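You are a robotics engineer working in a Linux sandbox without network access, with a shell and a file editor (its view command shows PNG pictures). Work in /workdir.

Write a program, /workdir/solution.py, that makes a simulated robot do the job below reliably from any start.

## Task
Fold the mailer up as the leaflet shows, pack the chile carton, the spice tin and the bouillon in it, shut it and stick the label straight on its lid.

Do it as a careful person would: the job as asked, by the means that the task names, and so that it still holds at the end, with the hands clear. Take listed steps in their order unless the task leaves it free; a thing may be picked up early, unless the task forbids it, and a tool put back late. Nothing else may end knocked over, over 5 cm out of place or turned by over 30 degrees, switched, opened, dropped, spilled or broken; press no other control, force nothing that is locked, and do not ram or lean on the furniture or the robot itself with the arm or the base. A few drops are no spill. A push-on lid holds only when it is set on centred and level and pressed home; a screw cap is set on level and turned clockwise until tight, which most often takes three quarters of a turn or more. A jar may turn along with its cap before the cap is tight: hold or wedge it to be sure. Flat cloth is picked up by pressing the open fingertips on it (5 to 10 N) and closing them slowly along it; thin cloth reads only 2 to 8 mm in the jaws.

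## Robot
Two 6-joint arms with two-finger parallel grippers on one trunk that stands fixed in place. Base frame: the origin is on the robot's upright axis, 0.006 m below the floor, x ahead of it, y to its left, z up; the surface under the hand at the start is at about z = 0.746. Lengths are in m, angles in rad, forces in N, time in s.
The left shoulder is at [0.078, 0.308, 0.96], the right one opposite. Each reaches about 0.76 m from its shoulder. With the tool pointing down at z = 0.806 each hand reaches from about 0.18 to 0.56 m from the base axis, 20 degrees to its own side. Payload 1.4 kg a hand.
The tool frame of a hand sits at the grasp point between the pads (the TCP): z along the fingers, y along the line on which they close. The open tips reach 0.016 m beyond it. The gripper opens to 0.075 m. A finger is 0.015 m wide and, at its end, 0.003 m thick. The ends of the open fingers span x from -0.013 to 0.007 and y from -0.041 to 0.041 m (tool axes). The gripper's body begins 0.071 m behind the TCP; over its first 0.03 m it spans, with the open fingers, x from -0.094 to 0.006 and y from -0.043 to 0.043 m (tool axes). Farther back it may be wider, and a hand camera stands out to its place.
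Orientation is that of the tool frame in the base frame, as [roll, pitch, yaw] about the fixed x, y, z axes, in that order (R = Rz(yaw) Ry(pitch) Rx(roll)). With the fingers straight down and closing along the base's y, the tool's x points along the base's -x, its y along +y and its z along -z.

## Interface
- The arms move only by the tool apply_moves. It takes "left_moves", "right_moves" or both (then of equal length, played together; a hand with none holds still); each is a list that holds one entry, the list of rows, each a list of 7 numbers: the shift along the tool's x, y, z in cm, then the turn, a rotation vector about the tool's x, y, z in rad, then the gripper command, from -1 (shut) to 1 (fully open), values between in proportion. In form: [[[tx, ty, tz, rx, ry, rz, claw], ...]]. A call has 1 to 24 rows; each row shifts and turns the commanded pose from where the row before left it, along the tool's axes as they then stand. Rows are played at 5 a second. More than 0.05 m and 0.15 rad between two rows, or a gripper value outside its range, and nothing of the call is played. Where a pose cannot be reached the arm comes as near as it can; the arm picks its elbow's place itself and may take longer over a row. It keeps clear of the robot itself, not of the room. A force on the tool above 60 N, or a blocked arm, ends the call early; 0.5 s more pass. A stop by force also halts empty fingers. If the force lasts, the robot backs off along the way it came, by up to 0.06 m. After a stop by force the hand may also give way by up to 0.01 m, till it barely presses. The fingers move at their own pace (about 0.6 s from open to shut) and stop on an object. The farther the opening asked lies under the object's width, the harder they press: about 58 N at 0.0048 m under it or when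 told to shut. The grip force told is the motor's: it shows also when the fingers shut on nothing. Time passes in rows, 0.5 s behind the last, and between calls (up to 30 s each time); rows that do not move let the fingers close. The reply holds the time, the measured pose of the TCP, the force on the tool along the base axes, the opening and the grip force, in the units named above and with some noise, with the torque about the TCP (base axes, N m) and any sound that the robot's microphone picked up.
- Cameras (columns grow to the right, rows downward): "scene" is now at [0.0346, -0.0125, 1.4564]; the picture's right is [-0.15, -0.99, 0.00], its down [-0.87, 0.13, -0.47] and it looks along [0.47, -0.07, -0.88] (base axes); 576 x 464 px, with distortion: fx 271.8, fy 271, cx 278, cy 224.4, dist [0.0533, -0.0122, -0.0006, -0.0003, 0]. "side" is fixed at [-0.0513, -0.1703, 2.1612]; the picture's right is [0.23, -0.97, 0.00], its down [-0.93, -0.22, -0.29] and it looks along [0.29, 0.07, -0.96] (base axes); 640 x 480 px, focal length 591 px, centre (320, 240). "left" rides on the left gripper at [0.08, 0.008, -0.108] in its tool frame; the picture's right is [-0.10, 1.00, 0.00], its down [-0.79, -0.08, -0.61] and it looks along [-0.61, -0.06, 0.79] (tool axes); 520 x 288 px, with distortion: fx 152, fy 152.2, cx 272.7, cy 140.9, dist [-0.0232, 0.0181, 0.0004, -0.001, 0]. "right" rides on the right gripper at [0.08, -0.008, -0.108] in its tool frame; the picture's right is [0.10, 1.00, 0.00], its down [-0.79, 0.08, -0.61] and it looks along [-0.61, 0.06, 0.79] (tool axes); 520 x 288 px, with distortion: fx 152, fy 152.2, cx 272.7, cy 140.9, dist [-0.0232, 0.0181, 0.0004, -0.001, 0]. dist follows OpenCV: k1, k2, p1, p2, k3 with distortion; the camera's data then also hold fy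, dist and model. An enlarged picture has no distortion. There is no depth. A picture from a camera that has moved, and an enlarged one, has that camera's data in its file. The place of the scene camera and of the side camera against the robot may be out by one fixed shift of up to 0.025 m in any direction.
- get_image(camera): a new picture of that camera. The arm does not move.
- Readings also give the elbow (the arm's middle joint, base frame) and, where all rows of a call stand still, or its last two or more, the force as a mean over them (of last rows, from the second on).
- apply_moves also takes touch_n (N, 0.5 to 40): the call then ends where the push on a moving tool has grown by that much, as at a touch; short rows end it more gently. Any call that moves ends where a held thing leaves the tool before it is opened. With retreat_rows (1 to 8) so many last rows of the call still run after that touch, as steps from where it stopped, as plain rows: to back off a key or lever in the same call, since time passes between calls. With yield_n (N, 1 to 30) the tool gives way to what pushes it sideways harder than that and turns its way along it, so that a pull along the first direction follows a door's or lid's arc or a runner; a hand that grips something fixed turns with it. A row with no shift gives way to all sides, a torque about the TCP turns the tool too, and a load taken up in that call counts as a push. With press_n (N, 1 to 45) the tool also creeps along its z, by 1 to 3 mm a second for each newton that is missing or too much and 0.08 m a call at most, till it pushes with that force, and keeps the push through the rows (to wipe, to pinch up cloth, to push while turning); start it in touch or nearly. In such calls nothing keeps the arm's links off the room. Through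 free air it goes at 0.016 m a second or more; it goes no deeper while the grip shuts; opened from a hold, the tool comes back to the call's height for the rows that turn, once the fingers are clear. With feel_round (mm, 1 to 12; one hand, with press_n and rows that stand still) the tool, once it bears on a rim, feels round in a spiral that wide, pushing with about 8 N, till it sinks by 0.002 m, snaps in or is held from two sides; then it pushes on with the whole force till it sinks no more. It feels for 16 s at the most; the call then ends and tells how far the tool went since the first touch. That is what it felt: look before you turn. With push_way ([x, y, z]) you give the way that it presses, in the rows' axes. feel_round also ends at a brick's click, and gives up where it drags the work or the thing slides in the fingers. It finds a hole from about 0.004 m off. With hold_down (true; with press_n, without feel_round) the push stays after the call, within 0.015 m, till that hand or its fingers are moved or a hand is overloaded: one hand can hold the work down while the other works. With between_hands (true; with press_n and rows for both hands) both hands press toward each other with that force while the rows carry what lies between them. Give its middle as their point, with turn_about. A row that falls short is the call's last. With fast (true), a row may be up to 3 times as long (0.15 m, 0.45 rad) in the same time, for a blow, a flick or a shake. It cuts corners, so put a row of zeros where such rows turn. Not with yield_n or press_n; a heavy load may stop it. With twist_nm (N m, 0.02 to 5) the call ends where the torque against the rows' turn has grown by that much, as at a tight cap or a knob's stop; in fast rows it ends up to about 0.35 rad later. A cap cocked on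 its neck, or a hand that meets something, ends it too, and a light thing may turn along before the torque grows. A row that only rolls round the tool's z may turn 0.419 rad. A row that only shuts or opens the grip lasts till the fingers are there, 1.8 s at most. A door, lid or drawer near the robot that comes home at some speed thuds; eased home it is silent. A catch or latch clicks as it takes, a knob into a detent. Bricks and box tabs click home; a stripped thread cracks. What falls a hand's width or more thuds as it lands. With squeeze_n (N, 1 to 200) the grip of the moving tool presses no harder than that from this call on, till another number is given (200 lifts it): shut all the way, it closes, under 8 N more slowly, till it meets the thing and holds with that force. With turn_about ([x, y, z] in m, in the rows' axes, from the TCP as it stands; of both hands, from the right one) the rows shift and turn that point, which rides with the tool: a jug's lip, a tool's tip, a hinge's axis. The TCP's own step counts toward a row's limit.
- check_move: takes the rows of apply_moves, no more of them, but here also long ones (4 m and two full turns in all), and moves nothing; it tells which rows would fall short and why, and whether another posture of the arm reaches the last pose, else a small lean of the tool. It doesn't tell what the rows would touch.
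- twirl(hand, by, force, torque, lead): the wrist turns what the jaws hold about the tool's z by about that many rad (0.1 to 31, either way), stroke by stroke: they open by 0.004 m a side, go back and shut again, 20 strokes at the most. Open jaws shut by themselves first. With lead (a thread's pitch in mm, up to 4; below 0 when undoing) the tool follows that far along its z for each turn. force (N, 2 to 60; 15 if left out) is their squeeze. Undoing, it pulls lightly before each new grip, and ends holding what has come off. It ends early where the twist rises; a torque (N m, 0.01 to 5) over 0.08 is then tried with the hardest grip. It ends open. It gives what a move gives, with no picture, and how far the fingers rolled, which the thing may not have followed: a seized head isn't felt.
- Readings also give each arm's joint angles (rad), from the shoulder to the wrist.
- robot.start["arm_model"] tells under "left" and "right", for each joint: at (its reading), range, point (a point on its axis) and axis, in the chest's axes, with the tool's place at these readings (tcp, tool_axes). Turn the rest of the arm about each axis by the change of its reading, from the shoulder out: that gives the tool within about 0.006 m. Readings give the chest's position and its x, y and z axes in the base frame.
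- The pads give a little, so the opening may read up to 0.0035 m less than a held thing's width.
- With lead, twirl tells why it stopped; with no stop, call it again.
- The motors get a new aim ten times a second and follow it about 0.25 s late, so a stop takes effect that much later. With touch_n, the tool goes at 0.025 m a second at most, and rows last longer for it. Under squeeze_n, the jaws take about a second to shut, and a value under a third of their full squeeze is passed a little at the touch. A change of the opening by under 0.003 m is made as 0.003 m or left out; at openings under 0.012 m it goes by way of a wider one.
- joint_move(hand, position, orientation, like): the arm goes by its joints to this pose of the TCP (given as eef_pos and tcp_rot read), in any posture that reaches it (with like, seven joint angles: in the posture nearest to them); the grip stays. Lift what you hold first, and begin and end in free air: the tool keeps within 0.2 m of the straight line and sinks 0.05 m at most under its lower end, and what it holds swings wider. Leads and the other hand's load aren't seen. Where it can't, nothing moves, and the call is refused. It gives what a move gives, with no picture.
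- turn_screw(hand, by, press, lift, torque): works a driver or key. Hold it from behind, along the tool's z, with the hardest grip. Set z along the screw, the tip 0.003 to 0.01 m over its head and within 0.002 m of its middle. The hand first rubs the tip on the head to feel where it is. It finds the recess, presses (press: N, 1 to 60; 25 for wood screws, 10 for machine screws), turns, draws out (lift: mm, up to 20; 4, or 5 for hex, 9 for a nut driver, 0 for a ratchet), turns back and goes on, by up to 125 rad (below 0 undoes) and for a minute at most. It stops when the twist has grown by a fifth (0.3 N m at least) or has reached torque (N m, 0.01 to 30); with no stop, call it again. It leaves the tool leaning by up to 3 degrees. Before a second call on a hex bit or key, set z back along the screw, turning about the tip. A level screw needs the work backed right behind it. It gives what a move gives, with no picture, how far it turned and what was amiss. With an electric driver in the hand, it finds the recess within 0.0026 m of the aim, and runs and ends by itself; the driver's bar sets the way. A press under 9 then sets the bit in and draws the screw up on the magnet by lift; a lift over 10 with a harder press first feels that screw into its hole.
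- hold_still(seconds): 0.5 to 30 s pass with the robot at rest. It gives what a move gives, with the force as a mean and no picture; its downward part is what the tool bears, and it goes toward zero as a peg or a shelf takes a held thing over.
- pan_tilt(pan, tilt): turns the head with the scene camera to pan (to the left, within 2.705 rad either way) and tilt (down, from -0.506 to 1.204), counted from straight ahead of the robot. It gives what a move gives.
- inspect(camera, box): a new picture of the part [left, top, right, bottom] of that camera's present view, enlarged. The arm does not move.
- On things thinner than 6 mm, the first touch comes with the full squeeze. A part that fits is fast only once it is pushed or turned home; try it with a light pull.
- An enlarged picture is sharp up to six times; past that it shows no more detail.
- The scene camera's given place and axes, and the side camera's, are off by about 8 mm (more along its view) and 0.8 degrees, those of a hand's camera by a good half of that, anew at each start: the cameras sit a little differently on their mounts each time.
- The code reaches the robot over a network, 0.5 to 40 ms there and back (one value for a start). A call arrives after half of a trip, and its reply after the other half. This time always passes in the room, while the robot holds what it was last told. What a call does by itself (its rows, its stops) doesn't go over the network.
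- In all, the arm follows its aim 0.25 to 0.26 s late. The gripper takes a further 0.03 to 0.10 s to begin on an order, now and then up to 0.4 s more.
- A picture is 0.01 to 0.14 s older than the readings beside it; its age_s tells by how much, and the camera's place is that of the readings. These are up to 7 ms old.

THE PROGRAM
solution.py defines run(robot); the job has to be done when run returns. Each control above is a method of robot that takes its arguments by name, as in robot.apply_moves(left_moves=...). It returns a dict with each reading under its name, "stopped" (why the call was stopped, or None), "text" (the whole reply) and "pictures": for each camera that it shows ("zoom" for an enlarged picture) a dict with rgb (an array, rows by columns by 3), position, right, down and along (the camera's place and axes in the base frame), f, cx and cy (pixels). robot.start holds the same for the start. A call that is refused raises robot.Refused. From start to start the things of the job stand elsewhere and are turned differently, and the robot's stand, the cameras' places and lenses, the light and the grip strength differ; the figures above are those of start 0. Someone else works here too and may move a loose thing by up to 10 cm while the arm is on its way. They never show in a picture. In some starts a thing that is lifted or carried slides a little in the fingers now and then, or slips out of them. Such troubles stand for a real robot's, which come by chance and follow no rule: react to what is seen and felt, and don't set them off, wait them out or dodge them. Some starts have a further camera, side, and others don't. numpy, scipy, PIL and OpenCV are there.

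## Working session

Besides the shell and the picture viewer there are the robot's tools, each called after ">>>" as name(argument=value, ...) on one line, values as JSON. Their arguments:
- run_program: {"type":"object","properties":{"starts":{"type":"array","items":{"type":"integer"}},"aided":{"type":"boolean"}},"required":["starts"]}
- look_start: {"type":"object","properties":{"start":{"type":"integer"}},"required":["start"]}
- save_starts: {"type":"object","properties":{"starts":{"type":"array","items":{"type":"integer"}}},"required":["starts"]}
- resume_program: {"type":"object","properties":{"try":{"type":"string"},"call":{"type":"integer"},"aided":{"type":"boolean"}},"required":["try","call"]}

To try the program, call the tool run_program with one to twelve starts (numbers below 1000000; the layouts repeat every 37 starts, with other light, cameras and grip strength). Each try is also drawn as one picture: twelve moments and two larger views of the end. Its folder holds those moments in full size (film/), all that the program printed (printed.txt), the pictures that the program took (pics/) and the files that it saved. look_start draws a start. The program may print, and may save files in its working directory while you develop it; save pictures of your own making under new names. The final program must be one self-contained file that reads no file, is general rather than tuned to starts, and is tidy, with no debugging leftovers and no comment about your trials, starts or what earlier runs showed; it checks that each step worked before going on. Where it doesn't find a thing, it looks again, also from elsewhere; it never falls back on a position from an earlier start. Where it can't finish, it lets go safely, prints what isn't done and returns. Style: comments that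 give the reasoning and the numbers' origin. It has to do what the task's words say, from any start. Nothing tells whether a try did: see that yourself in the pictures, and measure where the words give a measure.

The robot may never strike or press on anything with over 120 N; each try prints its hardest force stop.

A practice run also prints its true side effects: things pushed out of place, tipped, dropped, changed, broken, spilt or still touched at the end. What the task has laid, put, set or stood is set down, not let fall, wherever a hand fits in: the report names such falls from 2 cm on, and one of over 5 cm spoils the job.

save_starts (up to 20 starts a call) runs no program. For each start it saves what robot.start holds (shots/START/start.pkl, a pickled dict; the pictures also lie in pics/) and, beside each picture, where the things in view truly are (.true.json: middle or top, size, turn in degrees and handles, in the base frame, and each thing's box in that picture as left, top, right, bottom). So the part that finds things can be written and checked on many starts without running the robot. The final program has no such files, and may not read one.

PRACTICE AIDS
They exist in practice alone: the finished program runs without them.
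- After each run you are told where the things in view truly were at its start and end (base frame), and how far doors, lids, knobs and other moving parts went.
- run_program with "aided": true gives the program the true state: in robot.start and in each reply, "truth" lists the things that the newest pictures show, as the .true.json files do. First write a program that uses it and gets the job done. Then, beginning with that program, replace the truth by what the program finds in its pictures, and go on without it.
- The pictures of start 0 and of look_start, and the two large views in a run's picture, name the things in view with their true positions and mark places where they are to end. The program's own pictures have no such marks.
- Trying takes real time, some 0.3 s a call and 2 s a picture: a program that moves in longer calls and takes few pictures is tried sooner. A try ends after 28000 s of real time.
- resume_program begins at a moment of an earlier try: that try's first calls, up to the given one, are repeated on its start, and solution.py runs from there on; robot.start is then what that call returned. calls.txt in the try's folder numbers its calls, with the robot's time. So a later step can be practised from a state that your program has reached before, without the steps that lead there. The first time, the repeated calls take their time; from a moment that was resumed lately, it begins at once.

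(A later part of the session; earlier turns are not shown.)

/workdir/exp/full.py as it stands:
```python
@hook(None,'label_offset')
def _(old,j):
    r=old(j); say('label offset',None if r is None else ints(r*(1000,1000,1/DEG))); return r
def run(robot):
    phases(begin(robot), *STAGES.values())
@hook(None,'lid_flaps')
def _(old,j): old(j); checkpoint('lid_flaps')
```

```bash
cd /workdir && grep -h "leant" runs/08[3457]_start*/log.txt | sed 's/!! [0-9]* //' | awk '{print $1,$3,$4,$(NF-1)}' | sort | uniq -c | sort -k5 -n -r | head -12; grep -c leant runs/08[57]_start*/log.txt | tr '\n' ' ' | sed 's/runs.//g;s/.log.txt//g'; echo; awk '/^[0-9]+ /{n=$1} n>=660 && n<=682' runs/087_start39/log.txt | grep -v recheck | cut -c1-120; sed -n 1,68p src/60_lid.py
```

```text
      1 play left forearm 16
      1 play left forearm 13
      1 play right forearm 12
      3 play right forearm 11
      1 play right forearm 10
      1 play right forearm 9
      2 play left forearm 8
      6 play left forearm 7
      4 play left forearm 6
      3 play right forearm 6
      4 play left forearm 5
      1 play right forearm 5
085_start2:3 085_start24:4 085_start25:0 085_start26:0 085_start28:0 085_start29:2 085_start30:0 085_start32:0 085_start33:0 085_start35:0 085_start36:0 085_start4:0 087_start25:0 087_start35:4 087_start38:0 087_start39:3 087_start4:2 087_start43:0 087_start50:2 087_start54:0 087_start62:2 087_start63:0 087_start68:0 087_start70:0 
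660 by_front_wall l-6,-66,36 e-7,-10,-5 f1,0,1 |
661 by_front_wall l-6,-66,36 e-3,-5,-4 f-1,-1,1 w2.3/33 | MAI386,69,735/-90/0 CAR396,129,746/-3/0 TIN392,73,745/-2/0 BOU
662 by_front_wall l-8,-70,32 e-3,-5,-4 f2,-1,23 w2.3/33 |
664 look 0.98 0.2,2.1/-0.0
666 play r62,70,224 e1,-4,-4 f0,-2,1 |
667 play r62,70,224 e1,-3,-4 f1,-2,1 w2.3/28 | lid0.0 tuck-1.2
!! 670 play the left forearm leant on something, up to 16 N
670 play r117,41,207 e-1,-2,-1 f0,2,-2 | MAI387,69,735/-91/0 CAR397,129,745/-3/0 BOU388,13,744/-1/0 lid-3.3 tuck72
674 look 0.98 0.6,1.6/-0.1 Lw90-54
676 play r126,72,145 e0,-2,0 f1,0,1 |
677 play r126,72,145 e0,0,-3 f0,-1,1 w2.3/29 |
!! 678 play the left forearm leant on something, up to 8 N
!! 679 play the left forearm leant on something, up to 5 N
680 play r158,18,167 e-1,-1,4 f-2,2,-1 | MAI386,68,735/-91/0 CAR397,128,745/-4/0 TIN392,72,745/-2/0 lid-1.8 Rw37
# ------------------------------------------------------------------- the lid

def flap_turn(job, arm, name, farthest, rest, **free):
    """Take a flap of the lid between the fingers and turn it: a push against its unbroken crease would fold the lid instead."""
    mailer = job.mailer

    def make(x, lean, y=291, give=0):
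        def at(angle, off=0, load=0, **more):
            folds = {name: angle, "lid": mailer.angles["lid"] - give * load}
            rot = turn(EZ, -arm.sign * lean * DEG) @ pointing(-EY, arm.sign * EX)
            pose = mailer.pose @ mailer.folded(folds)[name] @ frame(rot, np.array([arm.sign * x, y, 0]) * MM)
            # The tuck flap would take the lid along, so that is pushed back meanwhile, by `give` degrees.
            return Step(pose @ frame(pos=-off * MM * EZ), mailer.way((give and 2.2 + give / 13) * load * EY), folds=folds, **more)

        now = mailer.angles[name]
        *turning, last = (at(angle, load=1, opening=0) for angle in np.linspace(now + 30, farthest + 6 * fold.tries, 4))
        return [at(now, 55, opening=0.06), at(now), *turning, *last.held(5), at(rest), at(rest, opening=0.04, rows=4), at(rest, 55)]

    def play(job, arm, steps):
        job.move(arm, steps[:1])
        job.grip(arm, 30)
        job.move(arm, steps[1:])
        arm.holding = False

    fold = Fold(arm, make, {name: 70}, {name: rest}, rest - 12, play, lean=(70, 30, 90), **free)
    return fold


def wing_push(job, arm):
    """Push a wing farther round by its middle. It is to rest square: under 85 degrees it would catch on the side wall,
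    and over 100 it would come down on the packs."""
    mailer, name = job.mailer, arm.side + " lid wing"

    def make(**leans):
        def behind(angle, load=0.0, off=0):
            # The lid gives way to the push, and the finger has to follow or it would slide past the crease.
            folds = {name: angle, "lid": mailer.angles["lid"] + load * np.interp(angle, (60, 95, 150), (9, 0, -7 - deeper))}
            wing = mailer.folded(folds)[name]
            at = carry(wing, np.array([arm.sign * np.interp(angle, (40, 100), (134, 129)), 200, -6]) * MM) / MM
            return Step(mailer.hand(at, swayed(arm, leans, angle / 160), (0, 0, off)), mailer.way(2.2 * load * wing[:3, 2]), 0,
                        3, folds | {name: max(angle, now)})

        now = mailer.angles[name]
        deeper = min(0.6 * fold.tries, 1.2) * np.clip(92 - now, 0, 18)       # a degree of the lid makes about one of the wing's rest
        *pushes, last = (behind(angle, min((angle - now) / 35, 1)) for angle in np.linspace(now + 15, 158, 7))
        return [behind(now - 25, off=45), behind(now - 25), *pushes, *last.held(8), behind(125, 0.4), behind(75), behind(70, off=45)]

    def play(job, arm, steps):
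        job.move(arm, steps)
        fold.least = max(90 - 3 * fold.tries, 82)      # the pictures tell a wing's angle only to some degrees

    fold = Fold(arm, make, {name: 12}, {name: 90}, 95, play, **swaying(out=(55, 20, 85), back=(0, -25, 45), spin=(0, -90, 130)))
    return fold


def lid_flaps(job):
    # Resting at about 64 degrees, the tuck flap will press on the front wall from within and so hold the lid shut.
    flap = job.easiest(flap_turn(job, arm, "tuck flap", 115, 64, x=(55, 0, 62), give=(10, 1, 20)) for arm in (job.right, job.left))[1]
    for arm, first in ((job.other(flap.arm), []), (flap.arm, [flap])):      # once bent, the flap is in the holding arm's way
        wing = flap_turn(job, arm, arm.side + " lid wing", 68, 40, x=(126, 122, 130), y=(212, 200, 222))
        # The front wall is locked by now: holding it with a lean outward would tip the box.
        fold_in_turn(job, partial(by_front_wall, upright=91, force=20), *first, wing, wing_push(job, arm))


def flap_guide(job, arm):
    """Bring the lid down with its corner between the open fingers: the rear tip bears on the lid and the front one bends the
    tuck flap. The flap's end comes level with the front wall at 64 degrees of the lid, and passes behind it if bent by over 103."""
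    mailer = job.mailer
```

```bash
cd /workdir && cat dry | head -20; timeout 560 ./dry "[3]" "[boxed,packing]" 2>&1 | grep -v "^plan\|^[0-9]" | tail -5 | cut -c1-200; ./mk exp/full.py
```

```text
#!/bin/bash
# ./dry "list of layouts" "[phases]" : offline dry run on two cores
python3 tmp/dry.py "list($1)[0::2]" "$2" > tmp/d0.txt 2>&1 & python3 tmp/dry.py "list($1)[1::2]" "$2" > tmp/d1.txt 2>&1; wait; cat tmp/d0.txt tmp/d1.txt | sort -n -s -k1,1 | cut -c1-${W:-250}
```

```bash
cd /workdir && cat tmp/d0.txt | tail -3 | cut -c1-300
```

```text
3 place 41,0,-88; at 41,0,-88; shove l B:4 lid:9; SHOVE; aside s 48,7; shove r lid:39 Lw:46 B:16 Lbe:4 Lo:9 Lt:9 Li:7 F:5; T shove r 0,62,62 lid:15 Lw:46; T shove r 72,72,0; aside s 46,1; shove l B:3 lid:7; shove l lid:33 B:31 Lbe:5 Li:9 Lw:8; T shove l 58,58,0; aside s 49,12; aside s 43,14; FAIL mo
```

```bash
cd /workdir && W=300 timeout 560 ./dry "[4,35]" "[boxed,packing]"; ./mk exp/full.py
```

```text
4 place 41,-2,-88; at 41,-2,-88; pack_lowering l Lt:11 Li:13 Lfe:5 Lo:3; aside b 29,-46; pack_lowering r lid:7 Rfe:7 Ro:4 Rt:11 Ri:13 Rw:4 25s
35 place 41,0,-88; at 41,0,-88; pack_lowering l lid:16 tuck:8 Lt:7 Li:9 Lw:7 Lfe:3; pack_lowering r lid:20 tuck:12; aside b 52,-42; pack_lowering r lid:7 Rfe:7 Ro:4 Rt:11 Ri:13 Rw:4 23s
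```

>>> run_program(starts=[25,68,70,100,40,42,44,45,46,47,48,49], aided=true)

```text
start 25: the program ran to its end; ended at 1523 s after 800 calls; force stops 0; side effects: none; picture: runs/089_start25/film.png
truly, at the start (base frame, m): mailer middle [0.301, 0.156, 0.737], turned -76.0 degrees; chile carton middle [0.51, 0.419, 0.744], turned 38.0 degrees; mailer inside top [0.305, 0.157, 0.738], turned -76.0 degrees; spice tin middle [0.313, 0.478, 0.744], turned 11.0 degrees; bouillon middle [0.412, -0.332, 0.743], turned -95.0 degrees; label middle [0.545, -0.155, 0.81], turned -40.0 degrees; mailer left outer wall middle [0.27, 0.287, 0.737], turned to 0.0 degrees (shut 90.0, open 0.0); mailer left wall top middle [0.262, 0.321, 0.737], turned to 0.0 degrees (shut 90.0, open 0.0); mailer left back ear middle [0.365, 0.305, 0.737], turned to 0.0 degrees (shut 90.0, open 0.0); mailer left inner wall middle [0.254, 0.354, 0.737], turned to 0.0 degrees (shut 90.0, open 0.0); mailer left front ear middle [0.177, 0.259, 0.737], turned to -0.0 degrees (shut 90.0, open 0.0); mailer back wall middle [0.397, 0.179, 0.737], turned to -0.0 degrees (shut 90.0, open 0.0); mailer left lid wing middle [0.465, 0.314, 0.737], turned to 0.0 degrees (shut 90.0, open 0.0); mailer front wall middle [0.206, 0.133, 0.737], turned to 0.0 degrees (shut 90.0, open 0.0); mailer lid middle [0.491, 0.201, 0.737], turned to -0.0 degrees (shut 90.0, open 0.0); mailer right outer wall middle [0.333, 0.025, 0.737], turned to 0.0 degrees (shut 90.0, open 0.0)
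truly, at the end (base frame, m): mailer middle [0.388, 0.063, 0.737], turned -91.0 degrees; chile carton middle [0.4, 0.125, 0.747], turned -2.0 degrees; mailer inside top [0.392, 0.063, 0.738], turned -91.0 degrees; spice tin middle [0.397, 0.063, 0.747], turned -1.0 degrees; bouillon middle [0.394, 0.004, 0.746], turned 0.0 degrees; label middle [0.39, 0.048, 0.799], turned -91.0 degrees; mailer left wall top middle [0.39, 0.163, 0.8], turned to 80.3 degrees (shut 90.0, open 0.0); mailer left front ear middle [0.354, 0.164, 0.767], turned to 89.6 degrees (shut 90.0, open 0.0); mailer left outer wall middle [0.391, 0.166, 0.769], turned to 89.6 degrees (shut 90.0, open 0.0); mailer left inner wall middle [0.39, 0.159, 0.77], turned to 99.0 degrees (shut 90.0, open 0.0); mailer left lid wing middle [0.39, 0.155, 0.774], turned to 90.5 degrees (shut 90.0, open 0.0); mailer left back ear middle [0.427, 0.162, 0.767], turned to 89.6 degrees (shut 90.0, open 0.0); mailer lid middle [0.389, 0.063, 0.797], turned to 91.3 degrees (shut 90.0, open 0.0); mailer front wall middle [0.321, 0.064, 0.768], turned to 89.7 degrees (shut 90.0, open 0.0); mailer tuck flap middle [0.324, 0.064, 0.767], turned to 88.3 degrees (shut 90.0, open 0.0); mailer right wall top middle [0.386, -0.037, 0.8], turned to 80.0 degrees (shut 90.0, open 0.0)
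truly, parts that move: mailer left outer wall turns from 90 (shut) to 0 (open) degrees: 0 at the start, -0.1 to 91.6 on the way, 89.6 at the end; mailer left wall top turns from 90 (shut) to 0 (open) degrees: 0 at the start, 0 to 98.7 on the way, 80.3 at the end; mailer left back ear turns from 90 (shut) to 0 (open) degrees: 0 at the start, -13.4 to 158.3 on the way, 89.6 at the end; mailer left inner wall turns from 90 (shut) to 0 (open) degrees: 0 at the start, -3.8 to 109.5 on the way, 99 at the end; mailer left front ear turns from 90 (shut) to 0 (open) degrees: -0 at the start, -24.2 to 166.3 on the way, 89.6 at the end; mailer back wall turns from 90 (shut) to 0 (open) degrees: -0 at the start, -0 to 142.4 on the way, 90.7 at the end; mailer left lid wing turns from 90 (shut) to 0 (open) degrees: 0 at the start, 0 to 156 on the way, 90.5 at the end; mailer front wall turns from 90 (shut) to 0 (open) degrees: 0 at the start, 0 to 145.1 on the way, 89.7 at the end

start 68: the program ran to its end; ended at 1170 s after 609 calls; force stops 0; side effects: kit cubes broken; picture: runs/089_start68/film.png
truly, at the start (base frame, m): mailer middle [0.431, -0.006, 0.738], turned -78.0 degrees; chile carton middle [0.421, 0.431, 0.745], turned -58.0 degrees; mailer inside top [0.435, -0.005, 0.739], turned -78.0 degrees; spice tin middle [0.374, 0.313, 0.745], turned -20.0 degrees; bouillon middle [0.228, -0.37, 0.744], turned -90.0 degrees; label middle [0.389, -0.405, 0.811], turned -94.0 degrees; mailer left front ear middle [0.31, 0.102, 0.738], turned to -0.0 degrees (shut 90.0, open 0.0); mailer left outer wall middle [0.404, 0.126, 0.738], turned to 0.0 degrees (shut 90.0, open 0.0); mailer left wall top middle [0.397, 0.161, 0.738], turned to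 0.0 degrees (shut 90.0, open 0.0); mailer left inner wall middle [0.39, 0.194, 0.738], turned to 0.0 degrees (shut 90.0, open 0.0); mailer front wall middle [0.335, -0.025, 0.738], turned to 0.0 degrees (shut 90.0, open 0.0); mailer right front ear middle [0.362, -0.152, 0.738], turned to -0.0 degrees (shut 90.0, open 0.0); mailer left back ear middle [0.5, 0.141, 0.738], turned to 0.0 degrees (shut 90.0, open 0.0); mailer right outer wall middle [0.458, -0.138, 0.738], turned to 0.0 degrees (shut 90.0, open 0.0); mailer back wall middle [0.527, 0.014, 0.738], turned to -0.0 degrees (shut 90.0, open 0.0); mailer right wall top middle [0.465, -0.172, 0.738], turned to 0.0 degrees (shut 90.0, open 0.0)
truly, at the end (base frame, m): mailer middle [0.4, 0.046, 0.738], turned -91.0 degrees; chile carton middle [0.406, 0.104, 0.748], turned 178.0 degrees; mailer inside top [0.404, 0.046, 0.739], turned -91.0 degrees; spice tin middle [0.399, 0.042, 0.748], turned -2.0 degrees; bouillon middle [0.295, -0.333, 0.744], turned 109.0 degrees; label middle [0.389, -0.405, 0.811], turned -94.0 degrees; label feeder middle [0.422, -0.408, 0.774], turned -94.0 degrees; mailer left lid wing middle [0.467, 0.161, 0.867], turned to 5.4 degrees (shut 90.0, open 0.0); mailer left wall top middle [0.401, 0.147, 0.802], turned to 80.5 degrees (shut 90.0, open 0.0); mailer left front ear middle [0.364, 0.147, 0.769], turned to 89.6 degrees (shut 90.0, open 0.0); mailer left outer wall middle [0.401, 0.15, 0.77], turned to 89.6 degrees (shut 90.0, open 0.0); mailer left inner wall middle [0.401, 0.143, 0.771], turned to 98.7 degrees (shut 90.0, open 0.0); mailer left back ear middle [0.438, 0.146, 0.769], turned to 89.6 degrees (shut 90.0, open 0.0); mailer tuck flap middle [0.469, 0.046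, 0.959], turned to 0.5 degrees (shut 90.0, open 0.0); mailer lid middle [0.468, 0.046, 0.866], turned to -0.1 degrees (shut 90.0, open 0.0); mailer front wall middle [0.333, 0.047, 0.769], turned to 89.0 degrees (shut 90.0, open 0.0)
truly, parts that move: mailer left front ear turns from 90 (shut) to 0 (open) degrees: -0 at the start, -22.1 to 165.4 on the way, 89.6 at the end; mailer left outer wall turns from 90 (shut) to 0 (open) degrees: 0 at the start, -0.2 to 90.4 on the way, 89.6 at the end; mailer left wall top turns from 90 (shut) to 0 (open) degrees: 0 at the start, 0 to 98.2 on the way, 80.5 at the end; mailer left inner wall turns from 90 (shut) to 0 (open) degrees: 0 at the start, 0 to 109.8 on the way, 98.7 at the end; mailer front wall turns from 90 (shut) to 0 (open) degrees: 0 at the start, 0 to 144.3 on the way, 89 at the end; mailer right front ear turns from 90 (shut) to 0 (open) degrees: -0 at the start, -22.1 to 158 on the way, 89.6 at the end; mailer left back ear turns from 90 (shut) to 0 (open) degrees: 0 at the start, -25.5 to 156.7 on the way, 89.6 at the end; mailer right outer wall turns from 90 (shut) to 0 (open) degrees: 0 at the start, -0.1 to 90.4 on the way, 89.6 at the end

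start 70: the program ran to its end; ended at 788 s after 430 calls; force stops 0; side effects: none; picture: runs/089_start70/film.png
truly, at the start (base frame, m): mailer middle [0.257, 0.107, 0.747], turned -87.0 degrees; chile carton middle [0.297, 0.569, 0.754], turned -107.0 degrees; mailer inside top [0.261, 0.107, 0.748], turned -87.0 degrees; spice tin middle [0.222, 0.402, 0.754], turned -85.0 degrees; bouillon middle [0.3, -0.209, 0.753], turned 1.0 degrees; label middle [0.448, -0.101, 0.821], turned -102.0 degrees; mailer left inner wall middle [0.247, 0.311, 0.747], turned to 0.0 degrees (shut 90.0, open 0.0); mailer left wall top middle [0.249, 0.277, 0.747], turned to 0.0 degrees (shut 90.0, open 0.0); mailer left outer wall middle [0.25, 0.242, 0.747], turned to 0.0 degrees (shut 90.0, open 0.0); mailer left back ear middle [0.347, 0.241, 0.747], turned to 0.0 degrees (shut 90.0, open 0.0); mailer left front ear middle [0.154, 0.232, 0.747], turned to -0.0 degrees (shut 90.0, open 0.0); mailer left lid wing middle [0.447, 0.232, 0.747], turned to 0.0 degrees (shut 90.0, open 0.0); mailer right inner wall middle [0.267, -0.097, 0.747], turned to 0.0 degrees (shut 90.0, open 0.0); label feeder middle [0.481, -0.108, 0.783], turned -102.0 degrees; mailer back wall middle [0.355, 0.112, 0.747], turned to -0.0 degrees (shut 90.0, open 0.0); mailer right wall top middle [0.265, -0.063, 0.747], turned to 0.0 degrees (shut 90.0, open 0.0)
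truly, at the end (base frame, m): mailer middle [0.384, 0.235, 0.747], turned -82.0 degrees; chile carton middle [0.301, 0.639, 0.754], turned -155.0 degrees; mailer inside top [0.388, 0.235, 0.749], turned -82.0 degrees; spice tin middle [0.436, 0.524, 0.754], turned 104.0 degrees; bouillon middle [0.3, -0.209, 0.753], turned 1.0 degrees; label middle [0.448, -0.101, 0.821], turned -102.0 degrees; mailer left front ear middle [0.279, 0.351, 0.769], turned to -0.0 degrees (shut 90.0, open 0.0); mailer left outer wall middle [0.365, 0.368, 0.747], turned to 0.0 degrees (shut 90.0, open 0.0); mailer left wall top middle [0.361, 0.403, 0.747], turned to 1.0 degrees (shut 90.0, open 0.0); mailer left inner wall middle [0.356, 0.437, 0.748], turned to 1.0 degrees (shut 90.0, open 0.0); mailer front wall middle [0.296, 0.223, 0.769], turned to 45.6 degrees (shut 90.0, open 0.0); mailer left back ear middle [0.462, 0.377, 0.747], turned to 0.7 degrees (shut 90.0, open 0.0); mailer back wall middle [0.481, 0.248, 0.747], turned to -0.0 degrees (shut 90.0, open 0.0); mailer right front ear middle [0.314, 0.094, 0.768], turned to -1.4 degrees (shut 90.0, open 0.0); mailer left lid wing middle [0.562, 0.376, 0.747], turned to 0.0 degrees (shut 90.0, open 0.0); mailer right outer wall middle [0.402, 0.101, 0.747], turned to 0.2 degrees (shut 90.0, open 0.0)
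truly, parts that move: mailer left inner wall turns from 90 (shut) to 0 (open) degrees: 0 at the start, 0 to 2 on the way, 1 at the end; mailer left wall top turns from 90 (shut) to 0 (open) degrees: 0 at the start, 0 to 2.3 on the way, 1 at the end; mailer left outer wall turns from 90 (shut) to 0 (open) degrees: 0 at the start, 0 to 3.4 on the way, 0 at the end; mailer left back ear turns from 90 (shut) to 0 (open) degrees: 0 at the start, 0 to 9.2 on the way, 0.7 at the end; mailer left front ear turns from 90 (shut) to 0 (open) degrees: -0 at the start, -0 to -0 on the way, -0 at the end; mailer left lid wing turns from 90 (shut) to 0 (open) degrees: 0 at the start, 0 to 0 on the way, 0 at the end; mailer right inner wall turns from 90 (shut) to 0 (open) degrees: 0 at the start, 0 to 2.7 on the way, 1.1 at the end; mailer back wall turns from 90 (shut) to 0 (open) degrees: -0 at the start, -0 to -0 on the way, -0 at the end

start 100: the program ran to its end; ended at 1765 s after 876 calls; force stops 0; side effects: none; picture: runs/089_start100/film.png
truly, at the start (base frame, m): mailer middle [0.365, -0.021, 0.74], turned -47.0 degrees; chile carton middle [0.57, 0.318, 0.748], turned 170.0 degrees; mailer inside top [0.368, -0.019, 0.742], turned -47.0 degrees; spice tin middle [0.334, 0.288, 0.747], turned 146.0 degrees; bouillon middle [0.266, -0.206, 0.747], turned 60.0 degrees; label middle [0.242, -0.361, 0.814], turned -98.0 degrees; mailer front wall middle [0.294, -0.088, 0.74], turned to 0.0 degrees (shut 90.0, open 0.0); mailer right front ear middle [0.383, -0.182, 0.74], turned to -0.0 degrees (shut 90.0, open 0.0); label feeder middle [0.275, -0.366, 0.776], turned -98.0 degrees; mailer right outer wall middle [0.457, -0.12, 0.74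], turned to 0.0 degrees (shut 90.0, open 0.0); mailer right wall top middle [0.481, -0.146, 0.74], turned to 0.0 degrees (shut 90.0, open 0.0); mailer left front ear middle [0.206, 0.008, 0.74], turned to -0.0 degrees (shut 90.0, open 0.0); mailer right inner wall middle [0.504, -0.171, 0.74], turned to 0.0 degrees (shut 90.0, open 0.0); mailer left outer wall middle [0.273, 0.078, 0.74], turned to 0.0 degrees (shut 90.0, open 0.0); mailer back wall middle [0.437, 0.046, 0.74], turned to -0.0 degrees (shut 90.0, open 0.0); mailer right back ear middle [0.524, -0.051, 0.74], turned to 0.0 degrees (shut 90.0, open 0.0)
truly, at the end (base frame, m): mailer middle [0.354, -0.044, 0.74], turned -74.0 degrees; chile carton middle [0.354, 0.016, 0.751], turned -165.0 degrees; mailer inside top [0.357, -0.043, 0.742], turned -74.0 degrees; spice tin middle [0.371, -0.04, 0.75], turned -165.0 degrees; bouillon middle [0.387, -0.105, 0.75], turned -164.0 degrees; label middle [0.242, -0.361, 0.814], turned -98.0 degrees; label feeder middle [0.275, -0.366, 0.776], turned -98.0 degrees; mailer right lid wing middle [0.376, -0.134, 0.819], turned to 88.2 degrees (shut 90.0, open 0.0); mailer right wall top middle [0.381, -0.14, 0.803], turned to 89.3 degrees (shut 90.0, open 0.0); mailer right front ear middle [0.347, -0.15, 0.77], turned to 89.6 degrees (shut 90.0, open 0.0); mailer right outer wall middle [0.382, -0.144, 0.772], turned to 89.6 degrees (shut 90.0, open 0.0); mailer right inner wall middle [0.38, -0.137, 0.772], turned to 90.0 degrees (shut 90.0, open 0.0); mailer tuck flap middle [0.287, -0.063, 0.862], turned to 56.9 degrees (shut 90.0, open 0.0); mailer right back ear middle [0.416, -0.13, 0.77], turned to 89.6 degrees (shut 90.0, open 0.0); mailer lid middle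 [0.364, -0.041, 0.838], turned to 56.1 degrees (shut 90.0, open 0.0); mailer front wall middle [0.29, -0.062, 0.771], turned to 90.7 degrees (shut 90.0, open 0.0)
truly, parts that move: mailer front wall turns from 90 (shut) to 0 (open) degrees: 0 at the start, 0 to 141.6 on the way, 90.7 at the end; mailer right front ear turns from 90 (shut) to 0 (open) degrees: -0 at the start, -14.1 to 163.6 on the way, 89.6 at the end; mailer right outer wall turns from 90 (shut) to 0 (open) degrees: 0 at the start, -0.1 to 90.5 on the way, 89.6 at the end; mailer right wall top turns from 90 (shut) to 0 (open) degrees: 0 at the start, 0 to 98.6 on the way, 89.3 at the end; mailer left front ear turns from 90 (shut) to 0 (open) degrees: -0 at the start, -14.1 to 166.3 on the way, 89.6 at the end; mailer right inner wall turns from 90 (shut) to 0 (open) degrees: 0 at the start, 0 to 111.2 on the way, 90 at the end; mailer left outer wall turns from 90 (shut) to 0 (open) degrees: 0 at the start, 0 to 90.4 on the way, 89.6 at the end; mailer back wall turns from 90 (shut) to 0 (open) degrees: -0 at the start, -0 to 137.9 on the way, 91.2 at the end

start 40: the program ran to its end; ended at 1516 s after 750 calls; force stops 0; side effects: none; picture: runs/089_start40/film.png
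truly, at the start (base frame, m): mailer middle [0.264, -0.157, 0.743], turned -106.0 degrees; chile carton middle [0.394, 0.353, 0.751], turned 133.0 degrees; mailer inside top [0.268, -0.158, 0.745], turned -106.0 degrees; spice tin middle [0.463, 0.015, 0.75], turned 75.0 degrees; bouillon middle [0.232, -0.517, 0.75], turned -138.0 degrees; label middle [0.369, -0.452, 0.817], turned -81.0 degrees; mailer right outer wall middle [0.226, -0.286, 0.743], turned to 0.0 degrees (shut 90.0, open 0.0); mailer right back ear middle [0.321, -0.309, 0.743], turned to 0.0 degrees (shut 90.0, open 0.0); mailer right wall top middle [0.216, -0.32, 0.743], turned to 0.0 degrees (shut 90.0, open 0.0); mailer right inner wall middle [0.207, -0.353, 0.743], turned to 0.0 degrees (shut 90.0, open 0.0); mailer back wall middle [0.359, -0.184, 0.743], turned to -0.0 degrees (shut 90.0, open 0.0); mailer right front ear middle [0.135, -0.254, 0.743], turned to -0.0 degrees (shut 90.0, open 0.0); mailer right lid wing middle [0.42, -0.323, 0.743], turned to 0.0 degrees (shut 90.0, open 0.0); label feeder middle [0.402, -0.447, 0.779], turned -81.0 degrees; mailer front wall middle [0.171, -0.129, 0.743], turned to 0.0 degrees (shut 90.0, open 0.0); mailer lid middle [0.451, -0.212, 0.743], turned to -0.0 degrees (shut 90.0, open 0.0)
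truly, at the end (base frame, m): mailer middle [0.397, 0.004, 0.743], turned -73.0 degrees; chile carton middle [0.395, 0.065, 0.754], turned -167.0 degrees; mailer inside top [0.401, 0.005, 0.745], turned -73.0 degrees; spice tin middle [0.419, 0.016, 0.753], turned -168.0 degrees; bouillon middle [0.424, -0.05, 0.753], turned -164.0 degrees; label middle [0.412, -0.014, 0.806], turned -73.0 degrees; label feeder middle [0.402, -0.447, 0.779], turned -81.0 degrees; mailer left wall top middle [0.369, 0.1, 0.807], turned to 79.8 degrees (shut 90.0, open 0.0); mailer left outer wall middle [0.368, 0.103, 0.775], turned to 89.7 degrees (shut 90.0, open 0.0); mailer right wall top middle [0.426, -0.092, 0.807], turned to 79.6 degrees (shut 90.0, open 0.0); mailer left back ear middle [0.403, 0.11, 0.773], turned to 89.6 degrees (shut 90.0, open 0.0); mailer left inner wall middle [0.37, 0.097, 0.776], turned to 99.5 degrees (shut 90.0, open 0.0); mailer left lid wing middle [0.371, 0.093, 0.78], turned to 89.1 degrees (shut 90.0, open 0.0); mailer left front ear middle [0.333, 0.09, 0.774], turned to 89.6 degrees (shut 90.0, open 0.0); mailer right outer wall middle [0.427, -0.095, 0.775], turned to 89.7 degrees (shut 90.0, open 0.0); mailer right inner wall middle [0.425, -0.088, 0.776], turned to 99.7 degrees (shut 90.0, open 0.0)
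truly, parts that move: mailer right outer wall turns from 90 (shut) to 0 (open) degrees: 0 at the start, -0.1 to 90.6 on the way, 89.7 at the end; mailer right back ear turns from 90 (shut) to 0 (open) degrees: 0 at the start, -15.4 to 153.4 on the way, 89.6 at the end; mailer right wall top turns from 90 (shut) to 0 (open) degrees: 0 at the start, 0 to 98 on the way, 79.6 at the end; mailer right inner wall turns from 90 (shut) to 0 (open) degrees: 0 at the start, 0 to 110.2 on the way, 99.7 at the end; mailer back wall turns from 90 (shut) to 0 (open) degrees: -0 at the start, -0 to 143.5 on the way, 91.2 at the end; mailer right front ear turns from 90 (shut) to 0 (open) degrees: -0 at the start, -20.5 to 162 on the way, 89.6 at the end; mailer right lid wing turns from 90 (shut) to 0 (open) degrees: 0 at the start, 0 to 151.3 on the way, 89.6 at the end; mailer front wall turns from 90 (shut) to 0 (open) degrees: 0 at the start, 0 to 143.7 on the way, 89.2 at the end

start 42: the program ran to its end; ended at 1709 s after 842 calls; force stops 0; side effects: none; picture: runs/089_start42/film.png
truly, at the start (base frame, m): mailer middle [0.236, -0.09, 0.744], turned -95.0 degrees; chile carton middle [0.23, 0.244, 0.752], turned -124.0 degrees; mailer inside top [0.24, -0.091, 0.746], turned -95.0 degrees; spice tin middle [0.444, 0.115, 0.751], turned 58.0 degrees; bouillon middle [0.212, -0.381, 0.751], turned 74.0 degrees; label middle [0.456, -0.379, 0.818], turned -76.0 degrees; mailer left outer wall middle [0.249, 0.044, 0.744], turned to 0.0 degrees (shut 90.0, open 0.0); mailer left wall top middle [0.252, 0.079, 0.744], turned to 0.0 degrees (shut 90.0, open 0.0); mailer left back ear middle [0.345, 0.03, 0.744], turned to 0.0 degrees (shut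 90.0, open 0.0); mailer left inner wall middle [0.255, 0.113, 0.744], turned to 0.0 degrees (shut 90.0, open 0.0); mailer back wall middle [0.334, -0.1, 0.744], turned to -0.0 degrees (shut 90.0, open 0.0); mailer left front ear middle [0.152, 0.048, 0.744], turned to -0.0 degrees (shut 90.0, open 0.0); mailer front wall middle [0.139, -0.081, 0.744], turned to 0.0 degrees (shut 90.0, open 0.0); mailer left lid wing middle [0.442, 0.006, 0.744], turned to 0.0 degrees (shut 90.0, open 0.0); mailer right inner wall middle [0.217, -0.294, 0.744], turned to 0.0 degrees (shut 90.0, open 0.0); mailer right wall top middle [0.22, -0.259, 0.744], turned to 0.0 degrees (shut 90.0, open 0.0)
truly, at the end (base frame, m): mailer middle [0.405, -0.001, 0.744], turned -88.0 degrees; chile carton middle [0.408, 0.054, 0.755], turned -179.0 degrees; mailer inside top [0.409, -0.001, 0.746], turned -88.0 degrees; spice tin middle [0.41, -0.004, 0.754], turned -179.0 degrees; bouillon middle [0.409, -0.061, 0.754], turned 3.0 degrees; label middle [0.414, -0.018, 0.807], turned -88.0 degrees; label feeder middle [0.488, -0.371, 0.78], turned -76.0 degrees; mailer left wall top middle [0.401, 0.099, 0.808], turned to 80.1 degrees (shut 90.0, open 0.0); mailer right wall top middle [0.408, -0.101, 0.808], turned to 81.2 degrees (shut 90.0, open 0.0); mailer left front ear middle [0.364, 0.098, 0.775], turned to 89.6 degrees (shut 90.0, open 0.0); mailer left outer wall middle [0.401, 0.103, 0.776], turned to 89.6 degrees (shut 90.0, open 0.0); mailer left inner wall middle [0.401, 0.096, 0.777], turned to 99.1 degrees (shut 90.0, open 0.0); mailer left lid wing middle [0.401, 0.091, 0.781], turned to 91.6 degrees (shut 90.0, open 0.0); mailer right outer wall middle [0.408, -0.104, 0.776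], turned to 89.6 degrees (shut 90.0, open 0.0); mailer right inner wall middle [0.408, -0.097, 0.777], turned to 98.1 degrees (shut 90.0, open 0.0); mailer right lid wing middle [0.408, -0.092, 0.781], turned to 90.7 degrees (shut 90.0, open 0.0)
truly, parts that move: mailer left outer wall turns from 90 (shut) to 0 (open) degrees: 0 at the start, -0.1 to 90.4 on the way, 89.6 at the end; mailer left wall top turns from 90 (shut) to 0 (open) degrees: 0 at the start, 0 to 99.1 on the way, 80.1 at the end; mailer left back ear turns from 90 (shut) to 0 (open) degrees: 0 at the start, -25 to 154.5 on the way, 89.6 at the end; mailer left inner wall turns from 90 (shut) to 0 (open) degrees: 0 at the start, 0 to 103.3 on the way, 99.1 at the end; mailer back wall turns from 90 (shut) to 0 (open) degrees: -0 at the start, -0 to 101.4 on the way, 91.1 at the end; mailer left front ear turns from 90 (shut) to 0 (open) degrees: -0 at the start, -24 to 169.4 on the way, 89.6 at the end; mailer front wall turns from 90 (shut) to 0 (open) degrees: 0 at the start, 0 to 145 on the way, 89.3 at the end; mailer left lid wing turns from 90 (shut) to 0 (open) degrees: 0 at the start, 0 to 154.6 on the way, 91.6 at the end

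start 44: the program ran to its end; ended at 1170 s after 617 calls; force stops 0; side effects: kit chiles broken; bouillon was let fall 3 cm into its place; picture: runs/089_start44/film.png
truly, at the start (base frame, m): mailer middle [0.356, -0.106, 0.733], turned -80.0 degrees; chile carton middle [0.309, 0.293, 0.74], turned 145.0 degrees; mailer inside top [0.36, -0.106, 0.734], turned -80.0 degrees; spice tin middle [0.391, 0.2, 0.74], turned -5.0 degrees; bouillon middle [0.332, -0.421, 0.739], turned -73.0 degrees; label middle [0.453, -0.48, 0.806], turned -96.0 degrees; mailer right front ear middle [0.282, -0.251, 0.733], turned to -0.0 degrees (shut 90.0, open 0.0); mailer right wall top middle [0.385, -0.274, 0.733], turned to 0.0 degrees (shut 90.0, open 0.0); mailer right outer wall middle [0.379, -0.239, 0.733], turned to 0.0 degrees (shut 90.0, open 0.0); mailer right inner wall middle [0.39, -0.307, 0.733], turned to 0.0 degrees (shut 90.0, open 0.0); mailer left front ear middle [0.238, 0.005, 0.733], turned to -0.0 degrees (shut 90.0, open 0.0); mailer left outer wall middle [0.333, 0.027, 0.733], turned to 0.0 degrees (shut 90.0, open 0.0); mailer left wall top middle [0.327, 0.061, 0.733], turned to 0.0 degrees (shut 90.0, open 0.0); mailer left inner wall middle [0.321, 0.095, 0.733], turned to 0.0 degrees (shut 90.0, open 0.0); mailer right back ear middle [0.473, -0.218, 0.733], turned to 0.0 degrees (shut 90.0, open 0.0); mailer front wall middle [0.259, -0.123, 0.733], turned to 0.0 degrees (shut 90.0, open 0.0)
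truly, at the end (base frame, m): mailer middle [0.389, 0.024, 0.733], turned -92.0 degrees; chile carton middle [0.402, 0.08, 0.743], turned 171.0 degrees; mailer inside top [0.393, 0.024, 0.734], turned -92.0 degrees; spice tin middle [0.404, 0.023, 0.743], turned -2.0 degrees; bouillon middle [0.345, -0.334, 0.739], turned -56.0 degrees; label middle [0.453, -0.48, 0.806], turned -96.0 degrees; mailer left lid wing middle [0.461, 0.137, 0.862], turned to 2.8 degrees (shut 90.0, open 0.0); label feeder middle [0.485, -0.483, 0.769], turned -96.0 degrees; mailer left wall top middle [0.392, 0.124, 0.797], turned to 80.0 degrees (shut 90.0, open 0.0); mailer left front ear middle [0.355, 0.125, 0.764], turned to 89.6 degrees (shut 90.0, open 0.0); mailer left outer wall middle [0.392, 0.127, 0.765], turned to 89.6 degrees (shut 90.0, open 0.0); mailer left inner wall middle [0.392, 0.12, 0.766], turned to 99.2 degrees (shut 90.0, open 0.0); mailer right lid wing middle [0.455, -0.094, 0.862], turned to 1.0 degrees (shut 90.0, open 0.0); mailer left back ear middle [0.429, 0.123, 0.764], turned to 89.6 degrees (shut 90.0, open 0.0); mailer right wall top middle [0.386, -0.076, 0.797], turned to 80.0 degrees (shut 90.0, open 0.0); mailer right front ear middle [0.349, -0.075, 0.764], turned to 89.6 degrees (shut 90.0, open 0.0)
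truly, parts that move: mailer right front ear turns from 90 (shut) to 0 (open) degrees: -0 at the start, -20.7 to 160.7 on the way, 89.6 at the end; mailer right wall top turns from 90 (shut) to 0 (open) degrees: 0 at the start, 0 to 97.6 on the way, 80 at the end; mailer right outer wall turns from 90 (shut) to 0 (open) degrees: 0 at the start, -0.1 to 90.5 on the way, 89.6 at the end; mailer right inner wall turns from 90 (shut) to 0 (open) degrees: 0 at the start, 0 to 110.3 on the way, 99.2 at the end; mailer left front ear turns from 90 (shut) to 0 (open) degrees: -0 at the start, -20.7 to 165.3 on the way, 89.6 at the end; mailer left outer wall turns from 90 (shut) to 0 (open) degrees: 0 at the start, 0 to 90.4 on the way, 89.6 at the end; mailer left wall top turns from 90 (shut) to 0 (open) degrees: 0 at the start, 0 to 98.3 on the way, 80 at the end; mailer left inner wall turns from 90 (shut) to 0 (open) degrees: 0 at the start, 0 to 108.4 on the way, 99.2 at the end

start 45: the program ran to its end; ended at 1598 s after 797 calls; force stops 0; side effects: none; picture: runs/089_start45/film.png
truly, at the start (base frame, m): mailer middle [0.338, 0.047, 0.747], turned -93.0 degrees; chile carton middle [0.56, 0.255, 0.755], turned -10.0 degrees; mailer inside top [0.342, 0.047, 0.749], turned -93.0 degrees; spice tin middle [0.43, 0.36, 0.754], turned -42.0 degrees; bouillon middle [0.234, -0.297, 0.754], turned 14.0 degrees; label middle [0.494, -0.244, 0.821], turned -65.0 degrees; mailer right outer wall middle [0.331, -0.088, 0.747], turned to 0.0 degrees (shut 90.0, open 0.0); mailer right wall top middle [0.329, -0.123, 0.747], turned to 0.0 degrees (shut 90.0, open 0.0); mailer right front ear middle [0.235, -0.078, 0.747], turned to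 -0.0 degrees (shut 90.0, open 0.0); mailer right inner wall middle [0.328, -0.157, 0.747], turned to 0.0 degrees (shut 90.0, open 0.0); mailer right back ear middle [0.428, -0.088, 0.747], turned to 0.0 degrees (shut 90.0, open 0.0); mailer left front ear middle [0.248, 0.181, 0.747], turned to -0.0 degrees (shut 90.0, open 0.0); mailer left outer wall middle [0.345, 0.182, 0.747], turned to 0.0 degrees (shut 90.0, open 0.0); mailer left wall top middle [0.346, 0.217, 0.747], turned to 0.0 degrees (shut 90.0, open 0.0); mailer front wall middle [0.24, 0.052, 0.747], turned to 0.0 degrees (shut 90.0, open 0.0); mailer left inner wall middle [0.348, 0.251, 0.747], turned to 0.0 degrees (shut 90.0, open 0.0)
truly, at the end (base frame, m): mailer middle [0.366, 0.049, 0.747], turned -95.0 degrees; chile carton middle [0.382, 0.105, 0.758], turned -1.0 degrees; mailer inside top [0.37, 0.049, 0.749], turned -95.0 degrees; spice tin middle [0.373, 0.046, 0.757], turned -6.0 degrees; bouillon middle [0.362, -0.013, 0.757], turned -6.0 degrees; label middle [0.37, 0.032, 0.81], turned -94.0 degrees; mailer left wall top middle [0.375, 0.149, 0.811], turned to 81.2 degrees (shut 90.0, open 0.0); mailer left front ear middle [0.338, 0.152, 0.778], turned to 89.6 degrees (shut 90.0, open 0.0); mailer left outer wall middle [0.375, 0.153, 0.779], turned to 89.6 degrees (shut 90.0, open 0.0); mailer left inner wall middle [0.374, 0.146, 0.78], turned to 98.0 degrees (shut 90.0, open 0.0); mailer left lid wing middle [0.374, 0.141, 0.784], turned to 91.3 degrees (shut 90.0, open 0.0); mailer left back ear middle [0.411, 0.146, 0.777], turned to 89.6 degrees (shut 90.0, open 0.0); label feeder middle [0.524, -0.23, 0.783], turned -65.0 degrees; mailer lid middle [0.367, 0.049, 0.808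], turned to 91.3 degrees (shut 90.0, open 0.0); mailer front wall middle [0.3, 0.055, 0.778], turned to 89.7 degrees (shut 90.0, open 0.0); mailer tuck flap middle [0.303, 0.055, 0.777], turned to 88.2 degrees (shut 90.0, open 0.0)
truly, parts that move: mailer right outer wall turns from 90 (shut) to 0 (open) degrees: 0 at the start, -0.1 to 90.4 on the way, 89.7 at the end; mailer right wall top turns from 90 (shut) to 0 (open) degrees: 0 at the start, 0 to 92.9 on the way, 79.3 at the end; mailer right front ear turns from 90 (shut) to 0 (open) degrees: -0 at the start, -27.1 to 155.3 on the way, 89.6 at the end; mailer right inner wall turns from 90 (shut) to 0 (open) degrees: 0 at the start, 0 to 110.1 on the way, 99.9 at the end; mailer right back ear turns from 90 (shut) to 0 (open) degrees: 0 at the start, -14.1 to 153.4 on the way, 89.6 at the end; mailer left front ear turns from 90 (shut) to 0 (open) degrees: -0 at the start, -27.1 to 167.6 on the way, 89.6 at the end; mailer left outer wall turns from 90 (shut) to 0 (open) degrees: 0 at the start, -0.1 to 90.4 on the way, 89.6 at the end; mailer left wall top turns from 90 (shut) to 0 (open) degrees: 0 at the start, 0 to 99.2 on the way, 81.2 at the end

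start 46: the program ran to its end; ended at 1492 s after 734 calls; force stops 0; side effects: none; picture: runs/089_start46/film.png
truly, at the start (base frame, m): mailer middle [0.329, 0.009, 0.742], turned -109.0 degrees; chile carton middle [0.361, 0.333, 0.749], turned -97.0 degrees; mailer inside top [0.332, 0.008, 0.743], turned -109.0 degrees; spice tin middle [0.556, 0.405, 0.749], turned 26.0 degrees; bouillon middle [0.366, -0.309, 0.748], turned 11.0 degrees; label middle [0.469, -0.352, 0.816], turned -92.0 degrees; mailer left wall top middle [0.383, 0.17, 0.742], turned to 0.0 degrees (shut 90.0, open 0.0); mailer left inner wall middle [0.394, 0.203, 0.742], turned to 0.0 degrees (shut 90.0, open 0.0); mailer left outer wall middle [0.372, 0.137, 0.742], turned to 0.0 degrees (shut 90.0, open 0.0); mailer left front ear middle [0.278, 0.163, 0.742], turned to -0.0 degrees (shut 90.0, open 0.0); mailer left back ear middle [0.462, 0.102, 0.742], turned to 0.0 degrees (shut 90.0, open 0.0); mailer right outer wall middle [0.286, -0.119, 0.742], turned to 0.0 degrees (shut 90.0, open 0.0); mailer right front ear middle [0.196, -0.083, 0.742], turned to -0.0 degrees (shut 90.0, open 0.0); mailer right wall top middle [0.275, -0.152, 0.742], turned to 0.0 degrees (shut 90.0, open 0.0); mailer front wall middle [0.236, 0.04, 0.742], turned to 0.0 degrees (shut 90.0, open 0.0); mailer right inner wall middle [0.264, -0.184, 0.742], turned to 0.0 degrees (shut 90.0, open 0.0)
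truly, at the end (base frame, m): mailer middle [0.377, -0.015, 0.742], turned -92.0 degrees; chile carton middle [0.384, 0.041, 0.752], turned -1.0 degrees; mailer inside top [0.381, -0.015, 0.743], turned -92.0 degrees; spice tin middle [0.388, -0.017, 0.752], turned -2.0 degrees; bouillon middle [0.376, -0.079, 0.751], turned 178.0 degrees; label middle [0.379, -0.034, 0.805], turned -92.0 degrees; label feeder middle [0.502, -0.353, 0.778], turned -92.0 degrees; mailer right wall top middle [0.374, -0.115, 0.806], turned to 79.5 degrees (shut 90.0, open 0.0); mailer left wall top middle [0.38, 0.085, 0.806], turned to 81.9 degrees (shut 90.0, open 0.0); mailer right front ear middle [0.337, -0.114, 0.773], turned to 89.6 degrees (shut 90.0, open 0.0); mailer right outer wall middle [0.374, -0.119, 0.774], turned to 89.7 degrees (shut 90.0, open 0.0); mailer left front ear middle [0.343, 0.086, 0.773], turned to 89.6 degrees (shut 90.0, open 0.0); mailer right inner wall middle [0.374, -0.112, 0.775], turned to 99.7 degrees (shut 90.0, open 0.0); mailer left outer wall middle [0.38, 0.088, 0.774], turned to 89.6 degrees (shut 90.0, open 0.0); mailer right lid wing middle [0.374, -0.107, 0.779], turned to 90.9 degrees (shut 90.0, open 0.0); mailer left inner wall middle [0.38, 0.081, 0.775], turned to 97.4 degrees (shut 90.0, open 0.0)
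truly, parts that move: mailer left wall top turns from 90 (shut) to 0 (open) degrees: 0 at the start, 0 to 98.2 on the way, 81.9 at the end; mailer left inner wall turns from 90 (shut) to 0 (open) degrees: 0 at the start, 0 to 107.8 on the way, 97.4 at the end; mailer left outer wall turns from 90 (shut) to 0 (open) degrees: 0 at the start, -0.1 to 90.4 on the way, 89.6 at the end; mailer left front ear turns from 90 (shut) to 0 (open) degrees: -0 at the start, -20.8 to 163.1 on the way, 89.6 at the end; mailer left back ear turns from 90 (shut) to 0 (open) degrees: 0 at the start, -22.5 to 154.4 on the way, 89.6 at the end; mailer right outer wall turns from 90 (shut) to 0 (open) degrees: 0 at the start, -0.1 to 90.4 on the way, 89.7 at the end; mailer right front ear turns from 90 (shut) to 0 (open) degrees: -0 at the start, -20.8 to 161.4 on the way, 89.6 at the end; mailer right wall top turns from 90 (shut) to 0 (open) degrees: 0 at the start, 0 to 98.7 on the way, 79.5 at the end

start 47: the program ran to its end; ended at 1484 s after 764 calls; force stops 0; side effects: none; picture: runs/089_start47/film.png
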